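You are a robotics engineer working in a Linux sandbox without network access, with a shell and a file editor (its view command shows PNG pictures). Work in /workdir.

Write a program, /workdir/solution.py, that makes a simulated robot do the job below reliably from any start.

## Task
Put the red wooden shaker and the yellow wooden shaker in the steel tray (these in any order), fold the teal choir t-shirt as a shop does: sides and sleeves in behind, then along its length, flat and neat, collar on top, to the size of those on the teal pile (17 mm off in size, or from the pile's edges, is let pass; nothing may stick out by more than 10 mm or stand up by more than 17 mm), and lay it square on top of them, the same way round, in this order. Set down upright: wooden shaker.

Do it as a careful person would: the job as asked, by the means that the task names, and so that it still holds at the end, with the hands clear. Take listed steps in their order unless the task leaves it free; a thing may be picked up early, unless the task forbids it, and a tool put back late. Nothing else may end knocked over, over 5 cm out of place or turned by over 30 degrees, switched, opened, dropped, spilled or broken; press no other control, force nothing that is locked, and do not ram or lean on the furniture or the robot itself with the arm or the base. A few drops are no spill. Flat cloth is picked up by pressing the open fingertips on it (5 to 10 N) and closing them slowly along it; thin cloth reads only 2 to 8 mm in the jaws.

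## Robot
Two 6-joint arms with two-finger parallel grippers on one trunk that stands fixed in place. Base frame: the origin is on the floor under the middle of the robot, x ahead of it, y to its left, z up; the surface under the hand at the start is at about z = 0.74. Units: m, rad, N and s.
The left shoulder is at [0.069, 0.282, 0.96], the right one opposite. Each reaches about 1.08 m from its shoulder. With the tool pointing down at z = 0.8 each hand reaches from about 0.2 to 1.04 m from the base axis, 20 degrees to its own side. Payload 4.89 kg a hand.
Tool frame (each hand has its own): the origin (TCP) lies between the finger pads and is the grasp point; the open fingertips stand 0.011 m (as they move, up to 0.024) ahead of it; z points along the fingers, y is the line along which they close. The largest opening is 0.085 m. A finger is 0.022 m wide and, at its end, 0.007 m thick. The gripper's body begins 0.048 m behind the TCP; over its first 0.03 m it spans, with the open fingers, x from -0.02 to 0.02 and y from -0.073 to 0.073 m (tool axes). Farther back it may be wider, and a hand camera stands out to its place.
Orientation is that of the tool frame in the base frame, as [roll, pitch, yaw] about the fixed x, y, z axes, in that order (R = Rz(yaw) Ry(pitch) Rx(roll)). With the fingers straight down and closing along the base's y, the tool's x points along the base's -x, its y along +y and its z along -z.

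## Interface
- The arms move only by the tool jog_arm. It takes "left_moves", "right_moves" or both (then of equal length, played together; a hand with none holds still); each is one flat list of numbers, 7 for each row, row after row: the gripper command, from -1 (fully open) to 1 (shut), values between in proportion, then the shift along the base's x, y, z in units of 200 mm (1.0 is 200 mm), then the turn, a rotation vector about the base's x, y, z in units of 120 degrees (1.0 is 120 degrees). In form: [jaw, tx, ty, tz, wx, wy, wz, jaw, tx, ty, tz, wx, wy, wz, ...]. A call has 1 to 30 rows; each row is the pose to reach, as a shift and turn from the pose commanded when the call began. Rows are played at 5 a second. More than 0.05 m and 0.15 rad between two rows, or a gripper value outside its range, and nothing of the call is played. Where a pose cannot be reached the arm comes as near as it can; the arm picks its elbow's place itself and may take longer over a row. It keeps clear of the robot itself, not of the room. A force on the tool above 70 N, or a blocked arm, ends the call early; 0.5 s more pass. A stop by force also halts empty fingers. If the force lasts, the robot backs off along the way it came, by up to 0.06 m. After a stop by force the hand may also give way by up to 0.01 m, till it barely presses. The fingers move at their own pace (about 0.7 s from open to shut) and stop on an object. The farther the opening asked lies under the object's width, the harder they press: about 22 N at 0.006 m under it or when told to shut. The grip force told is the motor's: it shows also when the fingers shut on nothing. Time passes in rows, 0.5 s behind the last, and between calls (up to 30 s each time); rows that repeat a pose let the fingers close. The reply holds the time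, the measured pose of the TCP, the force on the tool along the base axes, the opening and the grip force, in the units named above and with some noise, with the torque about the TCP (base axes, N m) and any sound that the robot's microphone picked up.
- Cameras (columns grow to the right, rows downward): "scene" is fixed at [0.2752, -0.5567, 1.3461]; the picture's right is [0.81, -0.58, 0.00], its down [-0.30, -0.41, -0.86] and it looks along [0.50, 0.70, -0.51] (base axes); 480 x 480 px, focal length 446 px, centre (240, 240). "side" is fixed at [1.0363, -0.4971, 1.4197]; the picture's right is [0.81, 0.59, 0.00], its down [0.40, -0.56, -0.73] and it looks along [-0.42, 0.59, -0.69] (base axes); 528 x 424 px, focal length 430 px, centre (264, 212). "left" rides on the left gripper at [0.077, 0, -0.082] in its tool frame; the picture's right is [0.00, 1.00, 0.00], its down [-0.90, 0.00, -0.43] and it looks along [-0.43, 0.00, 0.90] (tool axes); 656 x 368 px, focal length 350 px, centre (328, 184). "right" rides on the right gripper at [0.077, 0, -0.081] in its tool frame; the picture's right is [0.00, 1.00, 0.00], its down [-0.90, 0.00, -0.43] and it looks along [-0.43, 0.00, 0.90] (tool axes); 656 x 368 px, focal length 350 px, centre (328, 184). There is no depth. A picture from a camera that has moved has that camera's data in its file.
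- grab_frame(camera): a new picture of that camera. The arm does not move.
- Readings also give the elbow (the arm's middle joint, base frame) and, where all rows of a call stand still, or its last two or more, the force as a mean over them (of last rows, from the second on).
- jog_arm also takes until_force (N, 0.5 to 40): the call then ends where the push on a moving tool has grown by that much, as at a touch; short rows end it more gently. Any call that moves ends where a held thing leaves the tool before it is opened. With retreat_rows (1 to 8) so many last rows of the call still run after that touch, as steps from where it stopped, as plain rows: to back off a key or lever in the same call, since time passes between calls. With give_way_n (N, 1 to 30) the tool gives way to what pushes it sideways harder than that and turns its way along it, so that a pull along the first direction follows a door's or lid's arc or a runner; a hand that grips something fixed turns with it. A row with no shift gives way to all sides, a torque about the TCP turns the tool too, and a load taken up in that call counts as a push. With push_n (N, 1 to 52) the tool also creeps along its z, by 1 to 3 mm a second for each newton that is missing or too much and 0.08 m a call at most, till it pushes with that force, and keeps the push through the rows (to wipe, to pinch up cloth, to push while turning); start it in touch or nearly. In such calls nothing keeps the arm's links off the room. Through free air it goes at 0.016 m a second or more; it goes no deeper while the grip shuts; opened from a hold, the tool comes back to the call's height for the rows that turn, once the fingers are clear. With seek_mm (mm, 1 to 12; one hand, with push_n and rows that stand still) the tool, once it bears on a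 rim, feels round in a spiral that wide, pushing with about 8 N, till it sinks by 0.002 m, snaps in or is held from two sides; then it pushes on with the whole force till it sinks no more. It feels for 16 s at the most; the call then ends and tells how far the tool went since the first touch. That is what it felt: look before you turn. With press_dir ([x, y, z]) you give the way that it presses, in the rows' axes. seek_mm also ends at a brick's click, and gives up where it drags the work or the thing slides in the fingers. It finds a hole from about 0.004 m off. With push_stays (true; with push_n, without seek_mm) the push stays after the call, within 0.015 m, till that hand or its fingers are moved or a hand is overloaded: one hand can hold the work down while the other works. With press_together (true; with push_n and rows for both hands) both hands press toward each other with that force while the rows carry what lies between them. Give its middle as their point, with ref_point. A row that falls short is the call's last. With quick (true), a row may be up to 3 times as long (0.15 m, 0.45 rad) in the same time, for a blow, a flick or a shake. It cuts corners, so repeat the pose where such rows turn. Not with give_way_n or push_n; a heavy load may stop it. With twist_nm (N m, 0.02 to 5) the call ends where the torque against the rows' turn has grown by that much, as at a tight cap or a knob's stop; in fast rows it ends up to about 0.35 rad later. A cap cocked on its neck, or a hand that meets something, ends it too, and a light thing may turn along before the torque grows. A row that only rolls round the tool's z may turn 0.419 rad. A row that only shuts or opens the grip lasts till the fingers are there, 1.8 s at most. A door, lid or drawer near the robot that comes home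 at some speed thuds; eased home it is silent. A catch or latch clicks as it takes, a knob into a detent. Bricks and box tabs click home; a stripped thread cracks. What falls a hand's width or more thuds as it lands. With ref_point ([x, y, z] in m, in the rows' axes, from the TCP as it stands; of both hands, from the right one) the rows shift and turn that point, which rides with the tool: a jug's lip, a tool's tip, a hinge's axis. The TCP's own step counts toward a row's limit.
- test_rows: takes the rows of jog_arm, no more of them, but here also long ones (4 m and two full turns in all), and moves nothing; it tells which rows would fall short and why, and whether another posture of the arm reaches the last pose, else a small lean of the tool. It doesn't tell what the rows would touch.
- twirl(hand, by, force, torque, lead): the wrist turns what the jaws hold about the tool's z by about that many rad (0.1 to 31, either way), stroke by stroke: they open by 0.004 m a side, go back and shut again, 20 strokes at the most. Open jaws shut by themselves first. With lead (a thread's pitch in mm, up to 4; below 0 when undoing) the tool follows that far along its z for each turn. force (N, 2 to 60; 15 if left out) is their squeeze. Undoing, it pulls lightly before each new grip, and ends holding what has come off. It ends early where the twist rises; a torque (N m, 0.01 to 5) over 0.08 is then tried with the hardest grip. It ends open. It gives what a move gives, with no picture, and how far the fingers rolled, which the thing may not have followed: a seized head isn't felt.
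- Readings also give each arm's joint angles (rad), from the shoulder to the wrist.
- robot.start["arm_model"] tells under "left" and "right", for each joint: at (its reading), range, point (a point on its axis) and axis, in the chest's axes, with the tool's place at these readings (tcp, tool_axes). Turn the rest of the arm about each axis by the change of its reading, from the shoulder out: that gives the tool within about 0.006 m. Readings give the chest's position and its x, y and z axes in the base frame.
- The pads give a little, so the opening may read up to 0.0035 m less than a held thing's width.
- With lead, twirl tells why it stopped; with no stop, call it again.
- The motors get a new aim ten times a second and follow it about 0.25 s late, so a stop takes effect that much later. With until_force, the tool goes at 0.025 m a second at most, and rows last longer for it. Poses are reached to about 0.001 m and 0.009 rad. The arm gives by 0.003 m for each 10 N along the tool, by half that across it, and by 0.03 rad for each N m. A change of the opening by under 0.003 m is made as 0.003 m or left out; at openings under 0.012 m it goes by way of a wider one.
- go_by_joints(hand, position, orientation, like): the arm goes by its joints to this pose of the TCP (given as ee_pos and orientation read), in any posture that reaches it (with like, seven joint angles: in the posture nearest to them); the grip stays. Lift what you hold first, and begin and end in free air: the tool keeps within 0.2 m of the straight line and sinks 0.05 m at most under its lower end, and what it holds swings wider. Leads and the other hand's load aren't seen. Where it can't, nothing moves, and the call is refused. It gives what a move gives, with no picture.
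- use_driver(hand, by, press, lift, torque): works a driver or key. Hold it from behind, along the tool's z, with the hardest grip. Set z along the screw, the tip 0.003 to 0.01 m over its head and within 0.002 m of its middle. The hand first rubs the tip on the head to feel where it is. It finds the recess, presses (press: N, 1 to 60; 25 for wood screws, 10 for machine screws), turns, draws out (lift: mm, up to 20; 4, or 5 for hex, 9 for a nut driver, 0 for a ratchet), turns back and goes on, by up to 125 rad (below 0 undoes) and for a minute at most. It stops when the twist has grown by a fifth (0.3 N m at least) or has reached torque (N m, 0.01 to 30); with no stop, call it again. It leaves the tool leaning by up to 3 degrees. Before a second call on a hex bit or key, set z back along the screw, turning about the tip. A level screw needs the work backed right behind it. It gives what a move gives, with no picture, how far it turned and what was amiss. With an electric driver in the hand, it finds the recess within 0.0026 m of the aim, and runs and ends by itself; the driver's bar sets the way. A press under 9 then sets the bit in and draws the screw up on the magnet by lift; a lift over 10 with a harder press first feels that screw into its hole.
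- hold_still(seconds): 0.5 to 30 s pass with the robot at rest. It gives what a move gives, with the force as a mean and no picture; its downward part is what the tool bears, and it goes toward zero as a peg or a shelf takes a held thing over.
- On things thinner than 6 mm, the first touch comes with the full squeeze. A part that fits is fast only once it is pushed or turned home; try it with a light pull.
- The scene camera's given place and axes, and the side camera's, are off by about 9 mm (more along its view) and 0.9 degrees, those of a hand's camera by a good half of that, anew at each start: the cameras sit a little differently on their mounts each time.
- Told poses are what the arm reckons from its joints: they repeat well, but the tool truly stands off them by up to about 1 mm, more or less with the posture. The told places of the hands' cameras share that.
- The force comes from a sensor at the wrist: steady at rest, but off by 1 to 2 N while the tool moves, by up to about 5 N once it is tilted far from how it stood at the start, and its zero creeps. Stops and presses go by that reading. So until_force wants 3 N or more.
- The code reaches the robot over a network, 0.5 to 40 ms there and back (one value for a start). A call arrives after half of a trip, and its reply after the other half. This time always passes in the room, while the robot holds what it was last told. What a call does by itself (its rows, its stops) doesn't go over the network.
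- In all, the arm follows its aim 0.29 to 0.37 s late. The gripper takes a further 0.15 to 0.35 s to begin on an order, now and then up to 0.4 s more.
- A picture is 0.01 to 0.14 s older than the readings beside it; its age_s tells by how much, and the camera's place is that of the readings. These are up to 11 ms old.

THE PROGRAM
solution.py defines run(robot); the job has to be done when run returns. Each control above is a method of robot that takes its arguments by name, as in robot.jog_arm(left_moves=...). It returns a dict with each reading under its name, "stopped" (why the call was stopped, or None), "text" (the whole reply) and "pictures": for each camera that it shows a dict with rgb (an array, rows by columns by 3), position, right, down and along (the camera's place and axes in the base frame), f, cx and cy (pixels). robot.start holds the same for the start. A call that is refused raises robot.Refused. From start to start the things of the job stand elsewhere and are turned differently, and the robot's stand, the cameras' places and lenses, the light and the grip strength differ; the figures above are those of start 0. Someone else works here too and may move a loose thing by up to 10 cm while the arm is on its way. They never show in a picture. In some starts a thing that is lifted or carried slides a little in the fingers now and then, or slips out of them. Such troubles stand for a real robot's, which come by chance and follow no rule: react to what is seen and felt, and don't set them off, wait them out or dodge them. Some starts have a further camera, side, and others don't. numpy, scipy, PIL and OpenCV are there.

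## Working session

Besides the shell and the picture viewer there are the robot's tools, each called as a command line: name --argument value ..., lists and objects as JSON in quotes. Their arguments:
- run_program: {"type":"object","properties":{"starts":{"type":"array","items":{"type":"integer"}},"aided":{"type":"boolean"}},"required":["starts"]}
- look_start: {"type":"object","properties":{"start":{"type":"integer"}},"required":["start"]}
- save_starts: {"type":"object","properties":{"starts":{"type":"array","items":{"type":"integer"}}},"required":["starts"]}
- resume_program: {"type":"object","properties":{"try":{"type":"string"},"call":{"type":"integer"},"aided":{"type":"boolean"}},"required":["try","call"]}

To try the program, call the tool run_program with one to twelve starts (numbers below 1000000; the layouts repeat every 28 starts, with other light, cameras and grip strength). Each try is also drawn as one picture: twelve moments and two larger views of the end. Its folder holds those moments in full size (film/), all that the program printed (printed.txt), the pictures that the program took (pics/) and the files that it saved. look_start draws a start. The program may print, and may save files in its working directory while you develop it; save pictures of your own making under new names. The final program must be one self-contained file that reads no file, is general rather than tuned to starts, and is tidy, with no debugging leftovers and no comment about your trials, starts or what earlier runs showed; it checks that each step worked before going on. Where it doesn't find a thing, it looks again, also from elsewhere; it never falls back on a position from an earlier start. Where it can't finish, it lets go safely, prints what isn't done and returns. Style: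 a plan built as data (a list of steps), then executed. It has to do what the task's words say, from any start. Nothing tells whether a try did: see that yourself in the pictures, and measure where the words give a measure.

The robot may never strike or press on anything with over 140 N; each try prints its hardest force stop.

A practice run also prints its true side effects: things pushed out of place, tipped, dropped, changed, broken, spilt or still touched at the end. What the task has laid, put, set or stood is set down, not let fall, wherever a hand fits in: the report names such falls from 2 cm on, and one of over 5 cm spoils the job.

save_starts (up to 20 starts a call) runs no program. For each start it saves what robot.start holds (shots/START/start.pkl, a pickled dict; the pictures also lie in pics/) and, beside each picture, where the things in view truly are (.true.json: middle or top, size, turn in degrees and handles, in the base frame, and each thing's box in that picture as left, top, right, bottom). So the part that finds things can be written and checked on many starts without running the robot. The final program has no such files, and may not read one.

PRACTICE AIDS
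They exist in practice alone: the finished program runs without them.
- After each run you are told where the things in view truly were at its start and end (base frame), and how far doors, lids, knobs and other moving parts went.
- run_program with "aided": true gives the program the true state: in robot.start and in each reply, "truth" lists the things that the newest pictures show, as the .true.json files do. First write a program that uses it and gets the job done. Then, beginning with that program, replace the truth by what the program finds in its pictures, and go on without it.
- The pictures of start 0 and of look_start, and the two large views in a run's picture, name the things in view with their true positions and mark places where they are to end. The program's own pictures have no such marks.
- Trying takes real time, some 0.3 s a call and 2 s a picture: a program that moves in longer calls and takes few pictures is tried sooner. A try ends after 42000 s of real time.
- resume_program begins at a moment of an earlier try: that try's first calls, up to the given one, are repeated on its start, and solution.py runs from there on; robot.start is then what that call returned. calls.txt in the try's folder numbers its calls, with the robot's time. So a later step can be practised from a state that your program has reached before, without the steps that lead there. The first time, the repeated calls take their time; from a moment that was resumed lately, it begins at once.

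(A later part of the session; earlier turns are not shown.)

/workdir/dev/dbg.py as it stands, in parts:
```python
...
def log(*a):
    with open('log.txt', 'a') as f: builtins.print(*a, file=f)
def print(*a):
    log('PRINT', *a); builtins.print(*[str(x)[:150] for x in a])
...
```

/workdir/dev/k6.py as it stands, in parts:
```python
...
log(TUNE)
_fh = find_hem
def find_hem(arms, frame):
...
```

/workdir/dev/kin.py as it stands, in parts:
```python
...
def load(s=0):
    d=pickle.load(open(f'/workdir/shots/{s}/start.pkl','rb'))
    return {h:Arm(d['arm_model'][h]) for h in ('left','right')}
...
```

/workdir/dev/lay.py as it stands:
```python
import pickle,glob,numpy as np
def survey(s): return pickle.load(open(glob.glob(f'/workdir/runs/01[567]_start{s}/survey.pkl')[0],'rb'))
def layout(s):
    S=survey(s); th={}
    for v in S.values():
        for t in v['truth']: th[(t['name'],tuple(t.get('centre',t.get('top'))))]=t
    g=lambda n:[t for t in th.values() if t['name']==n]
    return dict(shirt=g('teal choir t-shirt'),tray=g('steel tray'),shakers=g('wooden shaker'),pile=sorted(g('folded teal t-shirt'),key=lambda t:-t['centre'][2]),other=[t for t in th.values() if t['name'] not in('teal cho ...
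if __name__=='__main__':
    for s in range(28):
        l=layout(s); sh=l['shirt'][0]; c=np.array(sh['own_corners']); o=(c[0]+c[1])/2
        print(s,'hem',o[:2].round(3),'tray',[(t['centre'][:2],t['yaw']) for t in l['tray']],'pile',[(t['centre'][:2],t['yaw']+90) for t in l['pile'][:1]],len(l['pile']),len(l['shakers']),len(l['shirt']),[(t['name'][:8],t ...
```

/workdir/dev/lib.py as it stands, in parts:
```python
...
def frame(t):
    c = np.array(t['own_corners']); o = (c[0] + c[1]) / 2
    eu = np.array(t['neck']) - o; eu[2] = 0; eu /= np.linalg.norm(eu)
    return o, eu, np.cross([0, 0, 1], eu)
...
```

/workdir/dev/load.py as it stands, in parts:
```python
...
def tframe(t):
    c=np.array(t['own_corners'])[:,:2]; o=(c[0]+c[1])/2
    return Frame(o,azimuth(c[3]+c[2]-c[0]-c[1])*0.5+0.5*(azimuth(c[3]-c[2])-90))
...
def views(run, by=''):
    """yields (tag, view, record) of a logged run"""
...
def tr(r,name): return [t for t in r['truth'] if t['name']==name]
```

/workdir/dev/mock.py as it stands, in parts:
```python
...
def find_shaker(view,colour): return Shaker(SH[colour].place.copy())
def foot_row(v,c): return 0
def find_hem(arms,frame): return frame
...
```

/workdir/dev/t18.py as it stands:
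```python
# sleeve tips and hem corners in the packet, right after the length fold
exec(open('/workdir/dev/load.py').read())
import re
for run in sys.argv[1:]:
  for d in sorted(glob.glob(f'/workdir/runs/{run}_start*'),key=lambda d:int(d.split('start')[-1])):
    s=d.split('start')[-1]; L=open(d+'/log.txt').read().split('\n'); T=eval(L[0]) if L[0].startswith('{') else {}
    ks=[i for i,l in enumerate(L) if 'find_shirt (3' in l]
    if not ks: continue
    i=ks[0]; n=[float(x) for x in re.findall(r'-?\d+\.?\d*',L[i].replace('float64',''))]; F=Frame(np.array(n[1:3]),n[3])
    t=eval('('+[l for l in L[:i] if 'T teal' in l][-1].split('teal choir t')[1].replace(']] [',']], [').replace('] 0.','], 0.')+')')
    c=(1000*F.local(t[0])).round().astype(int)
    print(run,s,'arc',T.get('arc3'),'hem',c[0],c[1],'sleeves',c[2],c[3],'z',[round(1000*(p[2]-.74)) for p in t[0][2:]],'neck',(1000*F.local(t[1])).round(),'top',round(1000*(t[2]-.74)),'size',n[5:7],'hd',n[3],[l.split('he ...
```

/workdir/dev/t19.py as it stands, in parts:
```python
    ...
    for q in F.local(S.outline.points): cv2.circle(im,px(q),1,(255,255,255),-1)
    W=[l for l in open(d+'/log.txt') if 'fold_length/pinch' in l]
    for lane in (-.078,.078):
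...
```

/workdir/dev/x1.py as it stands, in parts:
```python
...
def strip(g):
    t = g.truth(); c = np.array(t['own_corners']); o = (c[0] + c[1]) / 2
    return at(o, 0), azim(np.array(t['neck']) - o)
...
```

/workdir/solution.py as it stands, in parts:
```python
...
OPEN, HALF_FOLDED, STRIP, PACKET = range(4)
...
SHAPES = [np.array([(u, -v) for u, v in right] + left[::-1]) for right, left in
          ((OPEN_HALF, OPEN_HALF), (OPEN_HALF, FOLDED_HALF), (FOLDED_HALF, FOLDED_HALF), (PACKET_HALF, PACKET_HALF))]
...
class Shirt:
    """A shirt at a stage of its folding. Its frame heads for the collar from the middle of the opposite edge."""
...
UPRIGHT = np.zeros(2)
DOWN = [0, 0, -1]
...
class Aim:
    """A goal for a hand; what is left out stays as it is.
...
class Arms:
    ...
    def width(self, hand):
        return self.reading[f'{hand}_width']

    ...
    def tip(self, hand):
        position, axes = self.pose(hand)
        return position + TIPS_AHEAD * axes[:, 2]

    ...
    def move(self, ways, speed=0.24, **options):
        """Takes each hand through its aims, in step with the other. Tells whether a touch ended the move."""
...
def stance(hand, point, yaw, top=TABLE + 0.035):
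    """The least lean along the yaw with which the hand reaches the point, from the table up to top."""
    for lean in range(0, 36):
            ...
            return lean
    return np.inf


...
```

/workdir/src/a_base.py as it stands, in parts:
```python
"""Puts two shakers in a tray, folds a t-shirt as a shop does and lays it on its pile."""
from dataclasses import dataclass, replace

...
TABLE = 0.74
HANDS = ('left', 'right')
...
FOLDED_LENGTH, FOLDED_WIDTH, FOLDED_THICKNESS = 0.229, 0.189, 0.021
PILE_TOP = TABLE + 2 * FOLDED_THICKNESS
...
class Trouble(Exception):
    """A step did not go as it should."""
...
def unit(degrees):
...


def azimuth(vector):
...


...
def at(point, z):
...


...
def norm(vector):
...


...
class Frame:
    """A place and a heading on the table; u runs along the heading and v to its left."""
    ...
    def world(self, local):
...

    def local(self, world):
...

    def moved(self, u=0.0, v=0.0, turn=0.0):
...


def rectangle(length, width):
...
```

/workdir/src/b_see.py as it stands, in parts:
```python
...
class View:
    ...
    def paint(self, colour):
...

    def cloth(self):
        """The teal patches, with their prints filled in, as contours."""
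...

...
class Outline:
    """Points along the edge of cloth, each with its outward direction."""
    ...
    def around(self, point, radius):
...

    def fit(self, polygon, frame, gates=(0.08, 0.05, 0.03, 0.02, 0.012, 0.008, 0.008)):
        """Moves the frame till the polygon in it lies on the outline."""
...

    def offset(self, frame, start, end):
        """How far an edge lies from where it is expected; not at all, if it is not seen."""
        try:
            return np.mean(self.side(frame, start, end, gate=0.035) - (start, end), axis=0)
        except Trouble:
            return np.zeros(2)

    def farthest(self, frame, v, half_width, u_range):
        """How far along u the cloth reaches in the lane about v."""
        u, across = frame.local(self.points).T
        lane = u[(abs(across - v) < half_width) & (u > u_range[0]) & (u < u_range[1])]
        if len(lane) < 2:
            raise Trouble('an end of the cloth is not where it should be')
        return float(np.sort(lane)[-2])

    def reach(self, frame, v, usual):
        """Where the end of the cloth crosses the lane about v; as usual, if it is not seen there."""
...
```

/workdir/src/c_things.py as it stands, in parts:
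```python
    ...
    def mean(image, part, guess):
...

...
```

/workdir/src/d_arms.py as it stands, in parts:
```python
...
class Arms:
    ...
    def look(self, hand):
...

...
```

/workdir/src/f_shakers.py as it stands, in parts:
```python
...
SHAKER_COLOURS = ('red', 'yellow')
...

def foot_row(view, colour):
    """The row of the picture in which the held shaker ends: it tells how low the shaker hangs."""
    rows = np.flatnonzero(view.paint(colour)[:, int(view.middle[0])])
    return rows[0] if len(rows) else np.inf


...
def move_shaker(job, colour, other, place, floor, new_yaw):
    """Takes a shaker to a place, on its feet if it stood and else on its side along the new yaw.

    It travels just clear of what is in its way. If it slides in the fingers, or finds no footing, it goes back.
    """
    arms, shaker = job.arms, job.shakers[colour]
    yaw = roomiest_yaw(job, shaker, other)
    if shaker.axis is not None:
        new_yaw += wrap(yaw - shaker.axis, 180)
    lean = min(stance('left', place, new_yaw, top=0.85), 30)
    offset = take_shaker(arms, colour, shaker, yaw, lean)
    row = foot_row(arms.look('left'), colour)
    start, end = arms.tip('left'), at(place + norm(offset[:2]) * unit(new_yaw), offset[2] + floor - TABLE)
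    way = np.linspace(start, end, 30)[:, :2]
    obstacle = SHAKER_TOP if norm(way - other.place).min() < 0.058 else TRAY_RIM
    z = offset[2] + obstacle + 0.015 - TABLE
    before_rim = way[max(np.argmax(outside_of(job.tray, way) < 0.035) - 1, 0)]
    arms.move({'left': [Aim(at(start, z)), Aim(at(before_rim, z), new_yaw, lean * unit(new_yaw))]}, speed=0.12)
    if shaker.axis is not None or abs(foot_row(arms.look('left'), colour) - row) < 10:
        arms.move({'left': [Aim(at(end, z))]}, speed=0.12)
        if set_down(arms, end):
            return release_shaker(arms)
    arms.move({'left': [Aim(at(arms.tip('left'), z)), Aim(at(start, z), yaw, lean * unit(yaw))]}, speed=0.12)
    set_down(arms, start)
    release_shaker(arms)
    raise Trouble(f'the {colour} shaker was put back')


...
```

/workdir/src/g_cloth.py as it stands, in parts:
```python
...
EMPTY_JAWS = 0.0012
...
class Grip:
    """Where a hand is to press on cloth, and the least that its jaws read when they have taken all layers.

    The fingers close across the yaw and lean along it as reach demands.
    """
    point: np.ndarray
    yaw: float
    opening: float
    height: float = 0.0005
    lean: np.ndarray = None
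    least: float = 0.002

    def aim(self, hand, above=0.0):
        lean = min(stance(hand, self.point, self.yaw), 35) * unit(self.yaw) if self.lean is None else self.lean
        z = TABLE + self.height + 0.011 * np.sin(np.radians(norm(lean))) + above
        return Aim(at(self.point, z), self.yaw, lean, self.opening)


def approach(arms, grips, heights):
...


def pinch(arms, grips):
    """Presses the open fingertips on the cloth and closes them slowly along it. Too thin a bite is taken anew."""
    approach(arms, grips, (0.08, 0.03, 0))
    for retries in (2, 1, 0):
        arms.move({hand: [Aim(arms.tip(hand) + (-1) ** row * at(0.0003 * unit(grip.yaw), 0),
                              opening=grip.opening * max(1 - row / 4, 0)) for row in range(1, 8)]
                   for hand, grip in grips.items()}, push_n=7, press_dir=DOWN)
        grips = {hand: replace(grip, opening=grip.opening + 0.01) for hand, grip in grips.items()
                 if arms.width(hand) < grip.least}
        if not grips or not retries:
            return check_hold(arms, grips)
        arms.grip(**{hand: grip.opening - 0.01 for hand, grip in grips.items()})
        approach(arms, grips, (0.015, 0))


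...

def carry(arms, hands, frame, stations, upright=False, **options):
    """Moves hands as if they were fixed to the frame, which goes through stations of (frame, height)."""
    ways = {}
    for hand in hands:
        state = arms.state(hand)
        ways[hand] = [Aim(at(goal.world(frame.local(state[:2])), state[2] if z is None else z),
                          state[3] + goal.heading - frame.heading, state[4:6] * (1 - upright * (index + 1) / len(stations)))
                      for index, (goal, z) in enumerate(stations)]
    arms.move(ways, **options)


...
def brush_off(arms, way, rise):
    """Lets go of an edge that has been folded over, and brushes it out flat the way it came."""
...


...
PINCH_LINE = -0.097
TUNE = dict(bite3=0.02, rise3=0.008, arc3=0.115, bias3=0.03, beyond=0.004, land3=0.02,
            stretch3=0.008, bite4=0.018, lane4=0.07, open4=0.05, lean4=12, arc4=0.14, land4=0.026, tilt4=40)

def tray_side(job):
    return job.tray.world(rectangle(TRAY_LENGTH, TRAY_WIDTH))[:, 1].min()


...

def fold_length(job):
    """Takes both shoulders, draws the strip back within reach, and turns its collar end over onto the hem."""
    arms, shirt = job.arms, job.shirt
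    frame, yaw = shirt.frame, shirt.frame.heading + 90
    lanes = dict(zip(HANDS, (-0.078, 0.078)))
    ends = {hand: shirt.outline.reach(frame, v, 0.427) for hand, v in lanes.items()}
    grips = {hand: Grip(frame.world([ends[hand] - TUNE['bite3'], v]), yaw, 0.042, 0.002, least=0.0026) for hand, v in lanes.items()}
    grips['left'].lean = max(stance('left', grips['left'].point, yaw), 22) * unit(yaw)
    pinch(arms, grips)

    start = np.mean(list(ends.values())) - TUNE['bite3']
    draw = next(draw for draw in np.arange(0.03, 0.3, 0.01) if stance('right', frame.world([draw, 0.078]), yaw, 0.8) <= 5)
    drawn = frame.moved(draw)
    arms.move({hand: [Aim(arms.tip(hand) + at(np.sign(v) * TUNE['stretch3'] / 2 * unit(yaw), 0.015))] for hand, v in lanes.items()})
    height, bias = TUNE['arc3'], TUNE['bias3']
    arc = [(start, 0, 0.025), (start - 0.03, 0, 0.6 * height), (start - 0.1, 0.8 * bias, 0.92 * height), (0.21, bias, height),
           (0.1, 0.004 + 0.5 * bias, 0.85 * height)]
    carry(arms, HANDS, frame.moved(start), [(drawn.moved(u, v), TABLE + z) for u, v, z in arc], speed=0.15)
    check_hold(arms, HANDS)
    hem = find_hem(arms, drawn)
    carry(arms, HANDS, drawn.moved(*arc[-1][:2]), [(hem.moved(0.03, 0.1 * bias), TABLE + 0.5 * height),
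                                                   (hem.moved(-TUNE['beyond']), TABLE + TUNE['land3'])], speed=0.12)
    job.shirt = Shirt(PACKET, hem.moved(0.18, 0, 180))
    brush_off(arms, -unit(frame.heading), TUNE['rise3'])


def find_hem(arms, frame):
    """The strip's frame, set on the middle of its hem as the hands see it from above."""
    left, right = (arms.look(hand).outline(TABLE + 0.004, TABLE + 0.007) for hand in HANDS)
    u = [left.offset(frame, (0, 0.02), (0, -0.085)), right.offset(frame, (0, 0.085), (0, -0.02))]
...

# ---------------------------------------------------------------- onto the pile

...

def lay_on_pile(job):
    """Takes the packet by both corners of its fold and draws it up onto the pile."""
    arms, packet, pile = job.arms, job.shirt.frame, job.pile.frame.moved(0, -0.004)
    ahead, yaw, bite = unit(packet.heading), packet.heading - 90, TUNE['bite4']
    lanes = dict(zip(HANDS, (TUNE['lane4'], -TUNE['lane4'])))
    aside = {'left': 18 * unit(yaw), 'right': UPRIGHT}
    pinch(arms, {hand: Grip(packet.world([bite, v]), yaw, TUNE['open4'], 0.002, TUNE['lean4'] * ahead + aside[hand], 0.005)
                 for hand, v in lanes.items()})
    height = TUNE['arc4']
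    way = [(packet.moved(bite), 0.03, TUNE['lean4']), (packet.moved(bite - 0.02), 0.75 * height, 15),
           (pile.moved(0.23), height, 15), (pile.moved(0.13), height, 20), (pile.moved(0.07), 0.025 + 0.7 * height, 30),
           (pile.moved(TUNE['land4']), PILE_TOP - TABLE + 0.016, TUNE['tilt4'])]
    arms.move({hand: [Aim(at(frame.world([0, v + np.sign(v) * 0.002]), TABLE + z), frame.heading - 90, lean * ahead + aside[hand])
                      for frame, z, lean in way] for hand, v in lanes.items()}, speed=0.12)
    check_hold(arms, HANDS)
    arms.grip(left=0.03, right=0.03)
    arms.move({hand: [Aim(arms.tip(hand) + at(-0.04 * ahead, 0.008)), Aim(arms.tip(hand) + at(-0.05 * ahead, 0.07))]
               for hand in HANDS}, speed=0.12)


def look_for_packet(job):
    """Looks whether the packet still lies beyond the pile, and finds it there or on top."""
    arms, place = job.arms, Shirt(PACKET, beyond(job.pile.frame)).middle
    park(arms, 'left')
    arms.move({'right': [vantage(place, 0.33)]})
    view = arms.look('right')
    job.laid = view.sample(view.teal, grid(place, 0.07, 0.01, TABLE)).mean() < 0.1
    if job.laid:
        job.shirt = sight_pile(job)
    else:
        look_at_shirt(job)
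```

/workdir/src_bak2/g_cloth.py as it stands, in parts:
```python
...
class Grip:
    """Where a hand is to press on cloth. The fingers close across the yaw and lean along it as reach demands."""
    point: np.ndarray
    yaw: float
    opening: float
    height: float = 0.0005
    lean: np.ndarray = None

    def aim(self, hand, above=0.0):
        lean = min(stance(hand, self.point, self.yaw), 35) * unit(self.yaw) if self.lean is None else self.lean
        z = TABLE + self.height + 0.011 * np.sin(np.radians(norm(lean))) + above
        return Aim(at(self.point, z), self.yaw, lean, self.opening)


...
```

View /workdir/dev/m2.png

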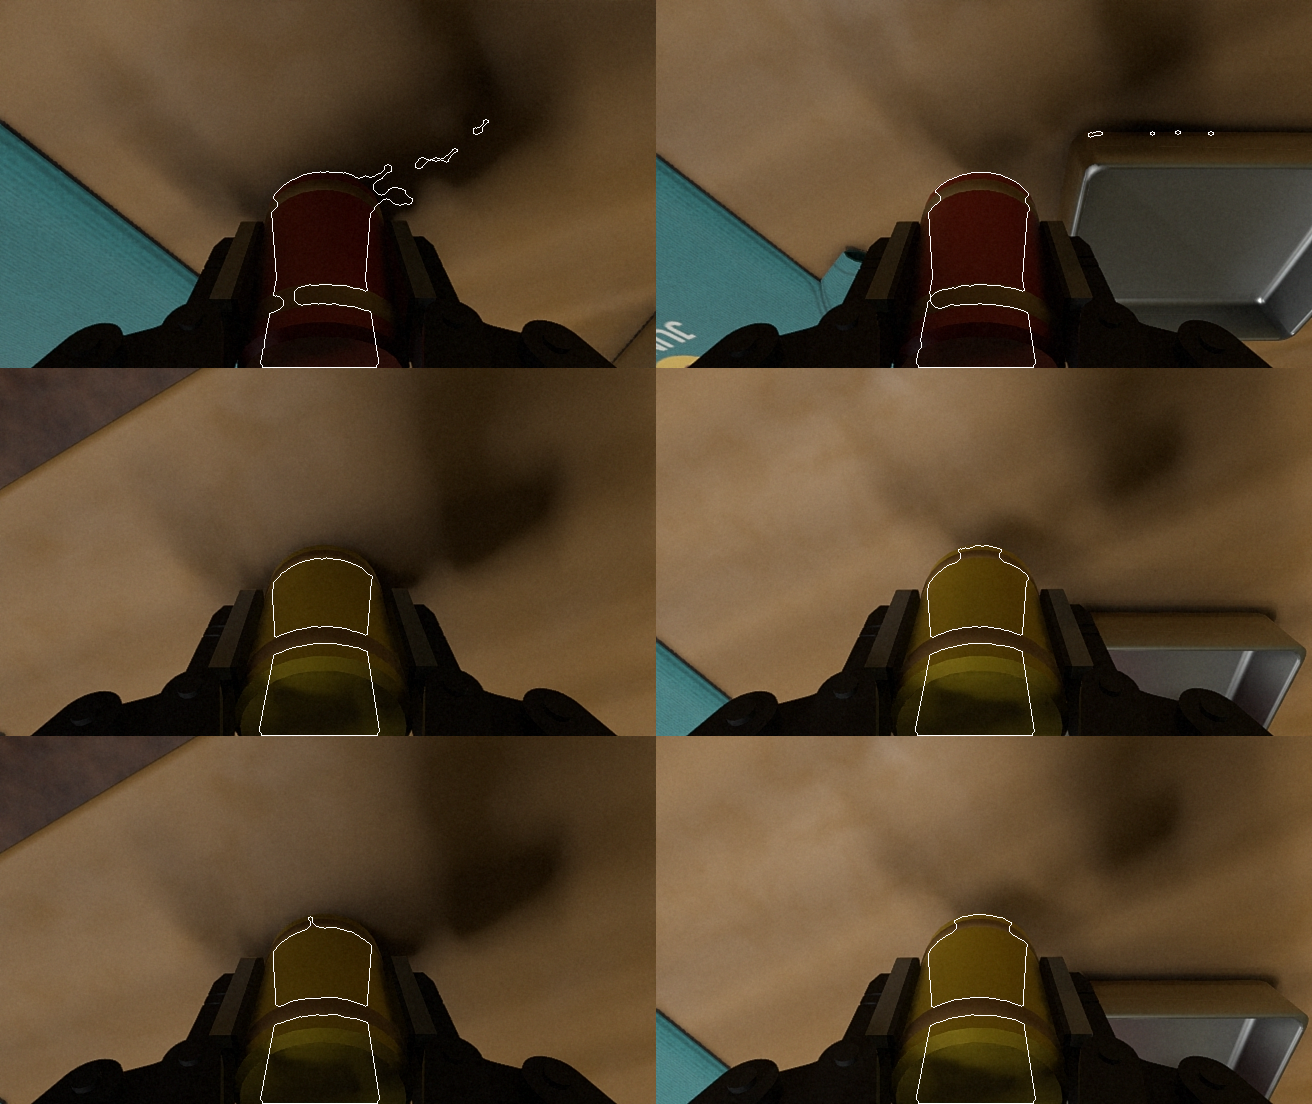

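View /workdir/dev/m.png

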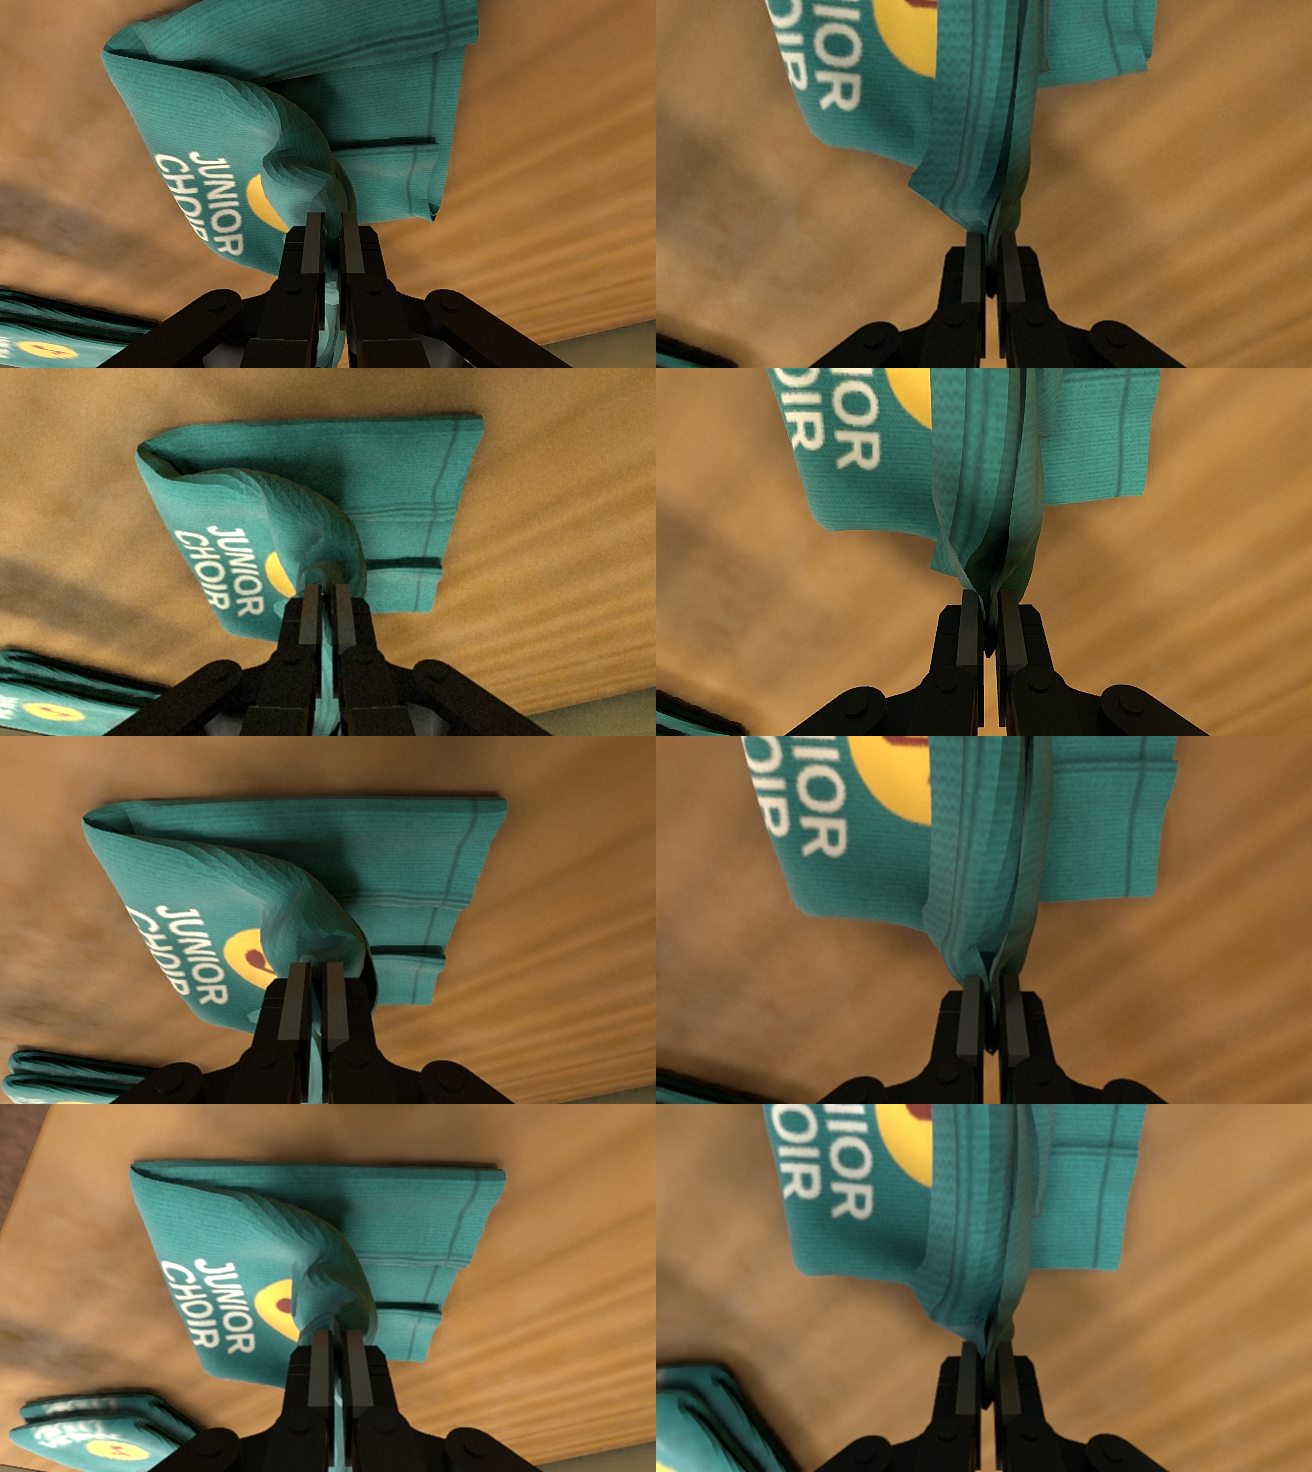

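```bash
cd /workdir && python dev/t18.py 029 | cut -c1-150; python - <<'E'
import json,glob
for d in sorted(glob.glob('/workdir/runs/029_start*')):
    R=[json.loads(l) for l in open(d+'/views.txt')]
    z=lambda by:[[t['top_z'] for t in r['truth'] if t['name']=='teal choir t-shirt'] for r in R if by in r['by']]
    print(d[-3:],z('sight_pile')[-3:],z('press_test'))
E
cat > dev/t22.py <<'E'
exec(open('/workdir/dev/load.py').read())
def slid(before, after, colour):
    middle = int(before.middle[0])
    a, b = (view.paint(colour)[:, middle - 20:middle + 21].mean(axis=1) for view in (before, after))
    return min(range(80), key=lambda rows: abs(a[120+rows:-3] - b[120:len(b)-3-rows]).mean())
for run in ('022','025','028','029'):
  for d in sorted(glob.glob(f'/workdir/runs/{run}_start*')):
    s=d.split('start')[-1]
    L=[(t,v,r) for t,v,r in views(f'{run}_start{s}','move_shaker') if 'take_shaker' not in r['by'] and f'start{s}/' in r['file']]
    out=[]
    for (t,a,ra),(_,b,rb) in zip(L,L[1:]):
        if rb['n']-ra['n']!=2: continue
        col=max(SHAKER_COLOURS,key=lambda c:a.paint(c)[200:,300:356].sum())
        h=lambda r:min((norm(np.array(x['centre'])-r['pose'][0]) for x in tr(r,'wooden shaker')),default=0)
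        out.append((col[0],round(1000*(h(rb)-h(ra))),int(foot_row(a,col)-foot_row(b,col)),slid(a,b,col)))
    print(run,s,out)
E
python dev/t22.py
```

```text
029 56 arc 0.11 hem [177  31] [174  -9] sleeves [144  53] [150 -45] z [15, 9] neck [221.   7.] top 37 size [0.232, 0.185] hd 44.7 []
029 57 arc 0.11 hem [188  34] [190 -23] sleeves [146  60] [144 -45] z [16, 9] neck [196. -19.] top 33 size [0.231, 0.192] hd 48.7 []
029 58 arc 0.125 hem [171  30] [168 -22] sleeves [146  57] [156 -37] z [15, 11] neck [226.   4.] top 36 size [0.237, 0.186] hd 48.2 []
029 59 arc 0.125 hem [177  72] [165  -3] sleeves [172  28] [142 -60] z [12, 13] neck [219. -41.] top 34 size [0.234, 0.208] hd 54.0 []
029 60 arc 0.11 hem [178  30] [174 -19] sleeves [147  55] [138 -42] z [15, 8] neck [211.  14.] top 37 size [0.224, 0.184] hd 45.0 []
029 61 arc 0.11 hem [177  54] [173  -9] sleeves [146  50] [124 -25] z [22, 9] neck [216.   4.] top 38 size [0.229, 0.186] hd 46.8 []
029 65 arc 0.125 hem [181  45] [163 -16] sleeves [170  66] [129  22] z [20, 5] neck [228.  22.] top 39 size [0.237, 0.184] hd 49.1 []
029 67 arc 0.125 hem [173  32] [172 -17] sleeves [149  54] [138 -41] z [14, 9] neck [223.   3.] top 37 size [0.24, 0.187] hd 49.2 []
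029 69 arc 0.11 hem [184  37] [173 -25] sleeves [150  48] [135 -28] z [18, 7] neck [220.  -3.] top 36 size [0.23, 0.192] hd 46.2 []
029 75 arc 0.11 hem [181  31] [178 -14] sleeves [149  54] [99 23] z [17, 6] neck [221.  -7.] top 38 size [0.234, 0.189] hd 51.1 []
029 80 arc 0.125 hem [179  28] [172 -20] sleeves [153  56] [146 -46] z [15, 9] neck [220.  19.] top 35 size [0.233, 0.184] hd 46.6 []
t56 [[0.812], [0.812], [0.812]] [[0.812]]
t57 [[0.813], [0.813], [0.813]] []
t58 [[0.814], [0.814], [0.814]] []
t59 [[0.81], [0.81], [0.81]] [[0.809]]
t60 [[0.811], [0.811], [0.811]] []
t61 [[0.814], [0.814], [0.814]] []
t65 [[0.813], [0.813], [0.813]] [[0.813]]
t67 [[0.812], [0.812], [0.812]] []
t69 [[0.811], [0.811], [0.811]] []
t75 [[0.811], [0.811], [0.811]] [[0.811]]
t80 [[0.812], [0.812], [0.812]] []
t82 [[0.749]] []
022 12 []
022 16 []
022 2 []
022 4 [('y', 0, 0, 0), ('y', 0, 0, 0), ('r', 0, 0, 0)]
022 6 [('r', 0, 1, 0), ('y', 0, 1, 0)]
025 0 [('r', -1, 1, 0), ('y', 40, 31, 32), ('y', 0, 0, 0)]
025 1 [('y', 0, 0, 0), ('r', 0, 0, 0)]
025 13 [('r', 1, 0, 0), ('y', 0, 1, 0)]
025 19 [('r', 0, 1, 0), ('y', 0, 1, 0)]
025 2 [('r', 0, 1, 0), ('y', -1, 2, 0)]
025 24 [('y', 1, 1, 0), ('r', 0, 1, 0)]
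025 27 [('y', 0, 1, 0), ('r', 0, 1, 0)]
025 3 [('y', 0, 1, 1), ('r', 0, 0, 1)]
025 4 [('y', 0, 1, 0), ('r', -1, 0, 0)]
025 5 [('r', 0, 1, 0), ('y', 0, 1, 0)]
025 8 [('r', 0, 0, 0), ('y', 0, 2, 0)]
025 9 [('r', 0, 0, 0), ('y', 0, 1, 0)]
028 34 [('y', 0, 3, 0), ('r', -1, 3, 1)]
028 35 [('r', 0, 1, 0), ('y', 1, 1, 0)]
028 36 [('r', 0, 0, 0), ('y', 0, 1, 0)]
028 38 [('r', 0, 2, 0), ('y', 0, 1, 1)]
028 40 [('y', 0, 1, 0), ('r', 0, 1, 1)]
028 42 [('r', -1, 1, 1), ('y', 0, 2, 0)]
028 45 [('r', 0, 0, 0), ('y', 1, 1, 0)]
028 48 [('y', 0, 2, 0), ('r', 0, 1, 0)]
028 50 [('y', 1, 0, 0), ('r', 0, 0, 0)]
028 53 [('r', 0, 0, 0), ('y', 0, 1, 0)]
028 54 [('r', 0, 0, 0), ('r', 0, -2, 0)]
028 55 [('y', 0, -1, 0), ('r', 0, 1, 0)]
029 56 [('r', 0, 1, 0), ('y', -1, 2, 0)]
029 57 [('y', 0, 1, 0), ('r', 0, 0, 0)]
029 58 [('r', 1, 0, 0), ('y', 0, 1, 0)]
029 59 [('y', 0, 2, 2), ('r', 0, 1, 1)]
029 60 [('y', 0, 0, 0), ('r', 0, 0, 0)]
029 61 [('r', 0, 3, 1), ('y', 0, 1, 2)]
029 65 [('y', 0, 1, 0), ('r', 1, 1, 0)]
029 67 [('r', 0, 1, 1), ('y', 0, 1, 1)]
029 69 [('r', 0, 0, 0), ('y', 0, 1, 0)]
029 75 [('r', 0, 1, 0), ('y', 0, 1, 0)]
029 80 [('y', 0, 1, 0), ('r', 0, 2, 0)]
029 82 [('r', 0, -1, 0), ('y', 0, 12, 0), ('y', 0, 13, 0), ('y', 0, 12, 0), ('y', 0, 13, 0), ('y', 0, 14, 0), ('y', 0, 13, 0), ('y', 0, 13, 0)]
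```

```bash
cd /workdir && python - <<'E'
def sub(f,a,b):
    s=open(f).read(); assert s.count(a)==1,(f,a,s.count(a)); open(f,'w').write(s.replace(a,b))
f='src/f_shakers.py'
sub(f,'''def foot_row(view, colour):
    """The row of the picture in which the held shaker ends: it tells how low the shaker hangs."""
    rows = np.flatnonzero(view.paint(colour)[:, int(view.middle[0])])
    return rows[0] if len(rows) else np.inf
''','''def has_slid(before, after, colour):
    """Whether the held shaker hangs lower in the later picture."""
    middle = int(before.middle[0])
    was, now = (view.paint(colour)[120:-3, middle - 20:middle + 21].mean(axis=1) for view in (before, after))
    return min(range(80), key=lambda rows: abs(was[rows:] - now[:len(now) - rows]).mean()) > 7
''')
sub(f,'''    row = foot_row(arms.look('left'), colour)
''','''    held = arms.look('left')
''')
sub(f,'''abs(foot_row(arms.look('left'), colour) - row) < 10:''','''not has_slid(held, arms.look('left'), colour):''')
E
cat > dev/t23.py <<'E'
exec(open('/workdir/dev/load.py').read())
def fit_hem(views, frame, width):
    outline = sum((view.outline(TABLE + 0.004, TABLE + 0.007) for view in views), Outline(np.zeros((0,2)),np.zeros((0,2))))
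    panel = rectangle(0.4, width) + (0.2, 0)
    keep = (frame.local(outline.points)[:, 0] < 0.075) & (abs(frame.local(outline.points)[:, 1]) < 0.2)
    outline = Outline(outline.points[keep], outline.normals[keep])
    return outline.fit(panel, frame.moved(0.012),gates=(0.12,0.08, 0.05, 0.03, 0.02, 0.012)), outline
ims=[]
for run in sys.argv[1:]:
  for d in sorted(glob.glob(f'/workdir/runs/{run}_start*')):
    s=d.split('start')[-1]
    L=[(v,r) for _,v,r in views(f'{run}_start{s}','find_hem') if f'start{s}/' in r['file']][:2]
    if len(L)<2: continue
    T=eval(open(d+'/log.txt').readline())
    tips={r['hand']:np.array(r['pose'][0])+.024*np.array(r['pose'][1])[:,2] for v,r in L}
    a=tips['right']-tips['left']; F=Frame((tips['left']+tips['right'])[:2]/2,azimuth(a)-90).moved(-.1,-(.004+.5*T['bias3']) if 'bias3' in T else 0)
    H,O=fit_hem([v for v,r in L],F,FOLDED_WIDTH-.004)
    c=F.local(tr(L[1][1],'teal choir t-shirt')[0]['own_corners'][:2])
    print(run,s,(1000*F.local(H.origin)).round(),round(H.heading-F.heading,1),'truth',(1000*c.mean(0)).round(),[l.split('hem')[1].strip() for l in open(d+'/log.txt') if l.startswith('      hem')])
    im=np.zeros((266,266,3),'u1'); px=lambda p:(int(133-p[1]*700),int(200-p[0]*700))
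    for v,r in L:
        for q in F.local(v.outline(TABLE+.004,TABLE+.007).points): cv2.circle(im,px(q),0,(90,90,90),-1)
    for q in F.local(O.points): cv2.circle(im,px(q),1,(255,255,255),-1)
    cv2.polylines(im,[np.array([px(q) for q in F.local(H.world(rectangle(.19,.185)+(.095,0)))])],True,(0,0,255)); cv2.putText(im,s,(4,14),0,.5,(0,255,255)); ims.append(im)
while len(ims)%6: ims.append(np.zeros_like(ims[0]))
cv2.imwrite('/workdir/dev/m.png',np.vstack([np.hstack(ims[i:i+6]) for i in range(0,len(ims),6)]))
E
python dev/t23.py 028 029
```

```text
028 34 [13.  9.] 0.0 truth [17.  0.] []
028 35 [16.  3.] -0.4 truth [21. -7.] []
028 36 [11.  6.] -0.4 truth [15. -2.] []
028 38 [10.  9.] -1.9 truth [15. -9.] []
028 40 [ 9. 14.] -4.4 truth [13.  3.] []
028 42 [15. 13.] -2.0 truth [16. 10.] []
028 45 [17. 12.] -0.2 truth [22.  4.] []
028 48 [15. 15.] -0.7 truth [19.  4.] []
028 50 [14.  8.] -1.3 truth [17.  3.] []
028 53 [12. -4.] 0.8 truth [ 16. -13.] []
028 55 [13. 11.] -2.3 truth [ 19. -20.] []
029 56 [12. 12.] -0.7 truth [18.  2.] []
029 57 [14. -7.] 2.4 truth [ 16. -17.] []
029 58 [12.  5.] -1.3 truth [16. -1.] []
029 59 [ 22. -39.] 8.3 truth [ 32. -65.] []
029 60 [12.  2.] -0.6 truth [15. -4.] []
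029 61 [11. 13.] 0.1 truth [16. -6.] []
029 65 [12. 10.] -2.2 truth [ 19. -21.] []
029 67 [10.  5.] 3.6 truth [16.  0.] []
029 69 [10.  3.] -2.6 truth [14. -9.] []
029 75 [11. 10.] 1.2 truth [15.  6.] []
029 80 [14. 11.] -2.8 truth [16.  4.] []
```

View /workdir/dev/m.png

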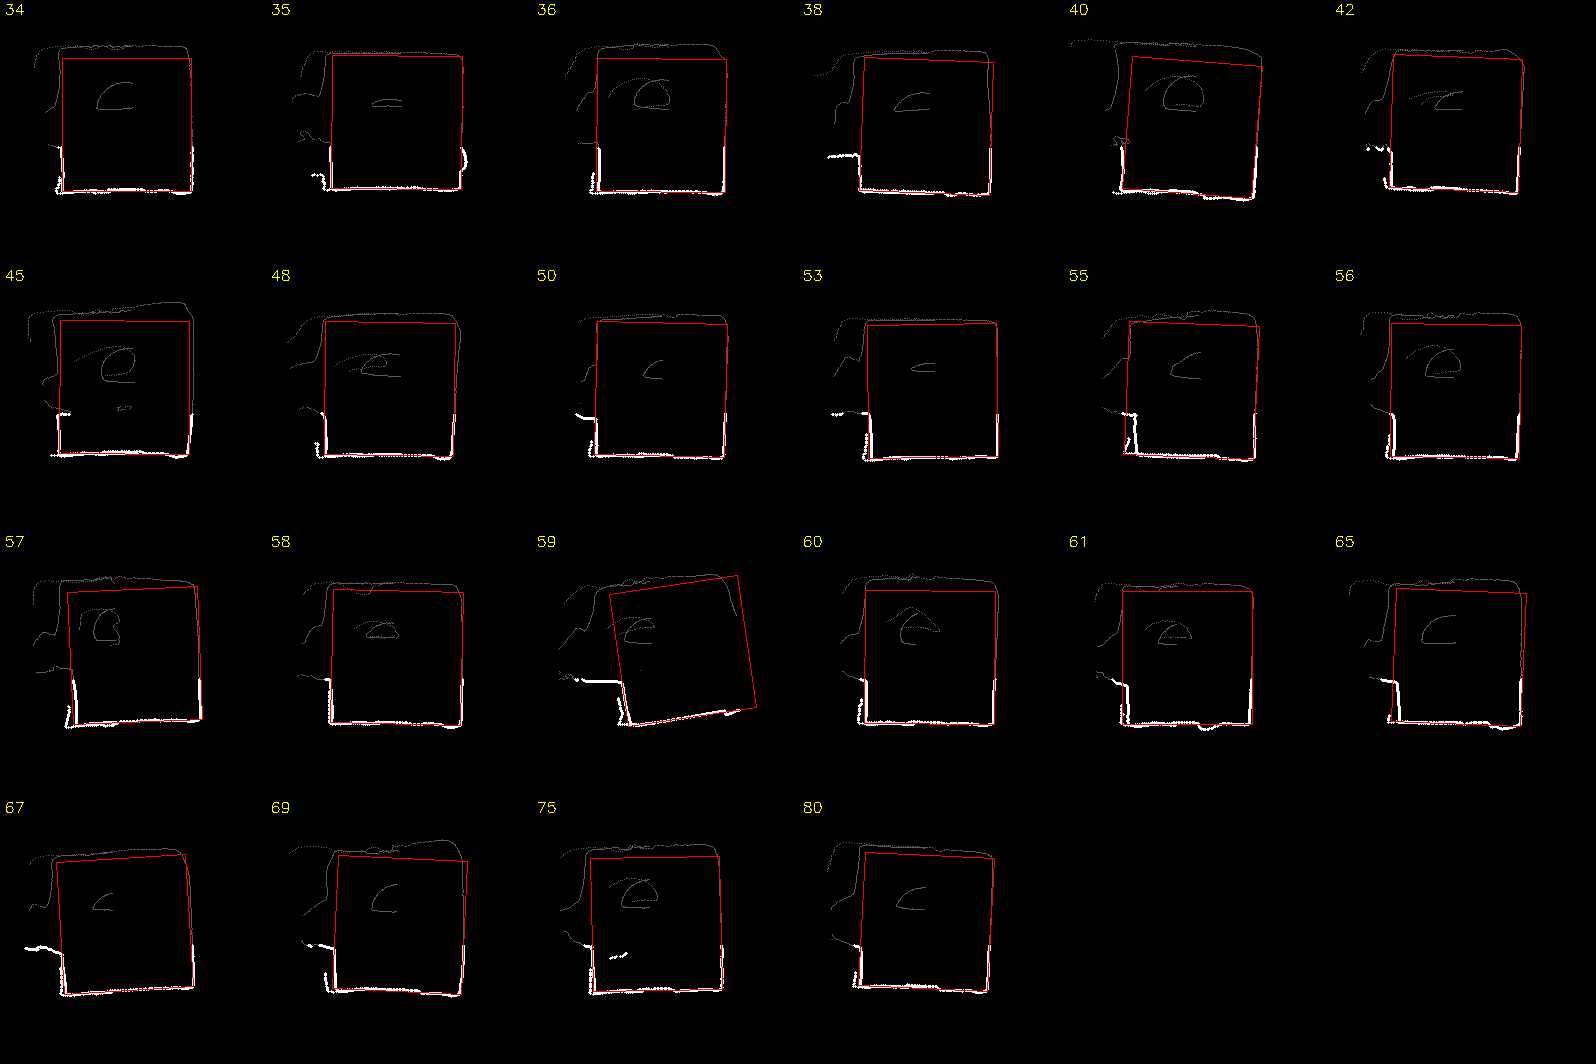

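```bash
cd /workdir && python - <<'E'
def sub(f,a,b):
    s=open(f).read(); assert s.count(a)==1,(f,a,s.count(a)); open(f,'w').write(s.replace(a,b))
def cut(f,a,b,new=''):
    s=open(f).read(); i=s.index(a); j=s.index(b,i); open(f,'w').write(s[:i]+new+s[j:])
sub('src/a_base.py','import dataclass, replace','import dataclass')
cut('src/b_see.py','    def offset(self','    def farthest(')
f='src/g_cloth.py'
cut(f,'def pinch(arms, grips):','def carry(','''def pinch(arms, grips, least=0.002):
    """Presses the open fingertips on the cloth and closes them slowly along it. A good bite reads at least that much."""
    approach(arms, grips, (0.08, 0.03, 0))
    arms.move({hand: [Aim(arms.tip(hand) + (-1) ** row * at(0.0003 * unit(grip.yaw), 0),
                          opening=grip.opening * max(1 - row / 4, 0)) for row in range(1, 8)]
               for hand, grip in grips.items()}, push_n=7, press_dir=DOWN)
    check_hold(arms, grips, least)


def check_hold(arms, hands, least=EMPTY_JAWS):
    for hand in hands:
        if arms.width(hand) < least:
            raise Trouble(f'the {hand} hand has no proper hold on the cloth')


''')
sub(f,'''    """Where a hand is to press on cloth, and the least that its jaws read when they have taken all layers.

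    The fingers close across the yaw and lean along it as reach demands.
    """
''','''    """Where a hand is to press on cloth. The fingers close across the yaw and lean along it as reach demands."""
''')
sub(f,'''    least: float = 0.002
''','')
cut(f,'TUNE = dict(','\n\ndef tray_side','''SHOULDER_BITE = 0.02
SHOULDER_LANES = {'left': -0.078, 'right': 0.078}
# The shoulders' way over the strip as (u, v, height). It swerves, so that the loose sleeve lands pointing inward.
OVER_THE_HEM = [(0.307, 0.02, 0.104), (0.21, 0.025, 0.113), (0.1, 0.017, 0.096)]
''')
cut(f,'def fold_length(job):','# ---------------------------------------------------------------- onto the pile','''def fold_length(job):
    """Takes both shoulders, draws the strip back within reach, and turns its collar end over onto the hem."""
    arms, shirt = job.arms, job.shirt
    frame, yaw = shirt.frame, shirt.frame.heading + 90
    bites = {hand: shirt.outline.reach(frame, v, 0.427) - SHOULDER_BITE for hand, v in SHOULDER_LANES.items()}
    grips = {hand: Grip(frame.world([bites[hand], v]), yaw, 0.042, 0.002) for hand, v in SHOULDER_LANES.items()}
    grips['left'].lean = max(stance('left', grips['left'].point, yaw), 22) * unit(yaw)
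    pinch(arms, grips)
    arms.move({hand: [Aim(arms.tip(hand) + at(np.sign(v) * 0.004 * unit(yaw), 0.015))] for hand, v in SHOULDER_LANES.items()})

    start = np.mean(list(bites.values()))
    draw = next(u for u in np.arange(0.03, 0.3, 0.01) if stance('right', frame.world([u, 0.078]), yaw, 0.8) <= 5)
    arc = [(frame.moved(draw + u, v), TABLE + z) for u, v, z in [(start, 0, 0.025), (start - 0.03, 0, 0.068)] + OVER_THE_HEM]
    carry(arms, HANDS, frame.moved(start), arc, speed=0.15)
    check_hold(arms, HANDS)
    hem = find_hem(arms, frame.moved(draw))
    carry(arms, HANDS, arc[-1][0], [(hem.moved(0.03, 0.004), TABLE + 0.056), (hem.moved(-0.004, 0.002), TABLE + 0.02)], speed=0.12)
    job.shirt = Shirt(PACKET, hem.moved(0.18, 0, 180))
    brush_off(arms, -unit(hem.heading), 0.009)


def find_hem(arms, frame):
    """The strip's frame, set on its hem as each hand sees its own corner from above."""
    left, right = (arms.look(hand).outline(TABLE + 0.004, TABLE + 0.007).around(frame.world([-0.03, v]), 0.12)
                   for hand, v in zip(HANDS, (-0.06, 0.06)))
    return (left + right).fit(SHAPES[STRIP], frame.moved(0.012), gates=(0.12, 0.08, 0.05, 0.03, 0.02, 0.012))


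''')
cut(f,'def lay_on_pile(job):','def look_for_packet','''def lay_on_pile(job):
    """Takes the packet by both corners of its fold and draws it up onto the pile."""
    arms, packet, pile = job.arms, job.shirt.frame, job.pile.frame.moved(0, -0.004)
    ahead, yaw = unit(packet.heading), packet.heading - 90
    lanes = {'left': 0.07, 'right': -0.07}
    aside = {'left': 18 * unit(yaw), 'right': UPRIGHT}
    pinch(arms, {hand: Grip(packet.world([0.018, v]), yaw, 0.05, 0.002, 12 * ahead + aside[hand])
                 for hand, v in lanes.items()}, least=0.005)
    way = [(packet.moved(0.018), 0.03, 12), (packet.moved(-0.002), 0.105, 15), (pile.moved(0.23), 0.14, 15),
           (pile.moved(0.13), 0.14, 20), (pile.moved(0.07), 0.123, 30), (pile.moved(0.026), PILE_TOP - TABLE + 0.016, 40)]
    arms.move({hand: [Aim(at(frame.world([0, v + np.sign(v) * 0.002]), TABLE + z), frame.heading - 90, lean * ahead + aside[hand])
                      for frame, z, lean in way] for hand, v in lanes.items()}, speed=0.12)
    check_hold(arms, HANDS)
    arms.grip(left=0.03, right=0.03)
    arms.move({hand: [Aim(arms.tip(hand) + at(-0.04 * ahead, 0.008)), Aim(arms.tip(hand) + at(-0.05 * ahead, 0.07))]
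               for hand in HANDS}, speed=0.12)


''')
E
cat > /tmp/a.py <<'E'
exec(open('/workdir/dev/load.py').read())
for run in ('028','029'):
  for d in sorted(glob.glob(f'/workdir/runs/{run}_start*')):
    s=d.split('start')[-1]
    L=[(v,r) for _,v,r in views(f'{run}_start{s}','find_hem') if f'start{s}/' in r['file']][:2]
    if len(L)<2: continue
    T=eval(open(d+'/log.txt').readline())
    tips={r['hand']:np.array(r['pose'][0])+.024*np.array(r['pose'][1])[:,2] for v,r in L}
    a=tips['right']-tips['left']; F=Frame((tips['left']+tips['right'])[:2]/2,azimuth(a)-90).moved(-.1,-(.004+.5*T['bias3']) if 'bias3' in T else 0)
    class A:
        def look(self,h): return {r['hand']:v for v,r in L}[h]
    H=find_hem(A(),F)
    print(run,s,(1000*F.local(H.origin)).round(),round(H.heading-F.heading,1),[l.split('hem',1)[1].strip() for l in open(d+'/log.txt') if '  hem' in l])
E
python /tmp/a.py; sed -i 's/^def foot_row(v,c): return 0/def has_slid(a,b,c): return False/' dev/mock.py; cat src/*.py > solution.py; python dev/mock.py | grep -v calls | sort -k2 | uniq -c -f1; grep -n "TUNE\|replace" solution.py; awk 'length>125' solution.py
```

```text
028 34 [13.  9.] 0.0 ['[0.0137 0.0101]']
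028 35 [16.  3.] -0.4 ['[0.0167 0.0043]']
028 36 [11.  6.] -0.4 ['[0.0117 0.0028]']
028 38 [10. 10.] -1.4 ['[0.0097 0.0115]']
028 40 [ 9. 15.] -4.7 ['[0.0096 0.0122]']
028 42 [15. 14.] -2.1 ['[0.0148 0.0104]']
028 45 [17. 12.] -0.4 ['[0.0167 0.0148]']
028 48 [15. 15.] -1.0 ['[0.0141 0.0146]']
028 50 [14.  8.] -1.2 ['[0.0142 0.0073]']
028 53 [12. -4.] 0.8 ['[ 0.0127 -0.0046]']
028 55 [13. 14.] -2.1 ['[0.0124 0.0039]']
029 56 [12. 14.] -0.6 ['[0.0117 0.0088]']
029 57 [14. -8.] 2.2 ['[ 0.0145 -0.007 ]']
029 58 [12.  4.] -1.3 ['[0.0128 0.0019]']
029 59 [ 22. -43.] 8.5 ['[0.0156 0.    ]']
029 60 [12.  2.] -0.2 ['[ 0.0122 -0.0004]']
029 61 [10. 18.] 0.1 ['[0.0121 0.0095]']
029 65 [12. 13.] -2.1 ['[0.0109 0.0055]']
029 67 [10.  5.] 3.6 ['[0.0107 0.0055]']
029 69 [10.  3.] -2.6 ['[ 0.0103 -0.0009]']
029 75 [11. 10.] 1.2 ['[0.0119 0.01  ]']
029 80 [14. 12.] -2.6 ['[0.0143 0.0085]']
     28 0 The job is done.
            guesses = [Frame(near, heading).moved(*-Shirt(stage, Frame(np.zeros(2), 0)).middle) for heading in range(-180, 0, 30)]
        return room - (1e-5 * abs(turn) if shaker.axis is None else 0.008 * abs(np.sin(np.radians(ahead + turn - shaker.axis))))
    return [Frame(frame.origin + share * (goal.origin - frame.origin), frame.heading + share * (goal.heading - frame.heading))
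    arms.move({hand: [Aim(arms.tip(hand) + at(np.sign(v) * 0.004 * unit(yaw), 0.015))] for hand, v in SHOULDER_LANES.items()})
    carry(arms, HANDS, arc[-1][0], [(hem.moved(0.03, 0.004), TABLE + 0.056), (hem.moved(-0.004, 0.002), TABLE + 0.02)], speed=0.12)
    arms.move({hand: [Aim(at(frame.world([0, v + np.sign(v) * 0.002]), TABLE + z), frame.heading - 90, lean * ahead + aside[hand])
```

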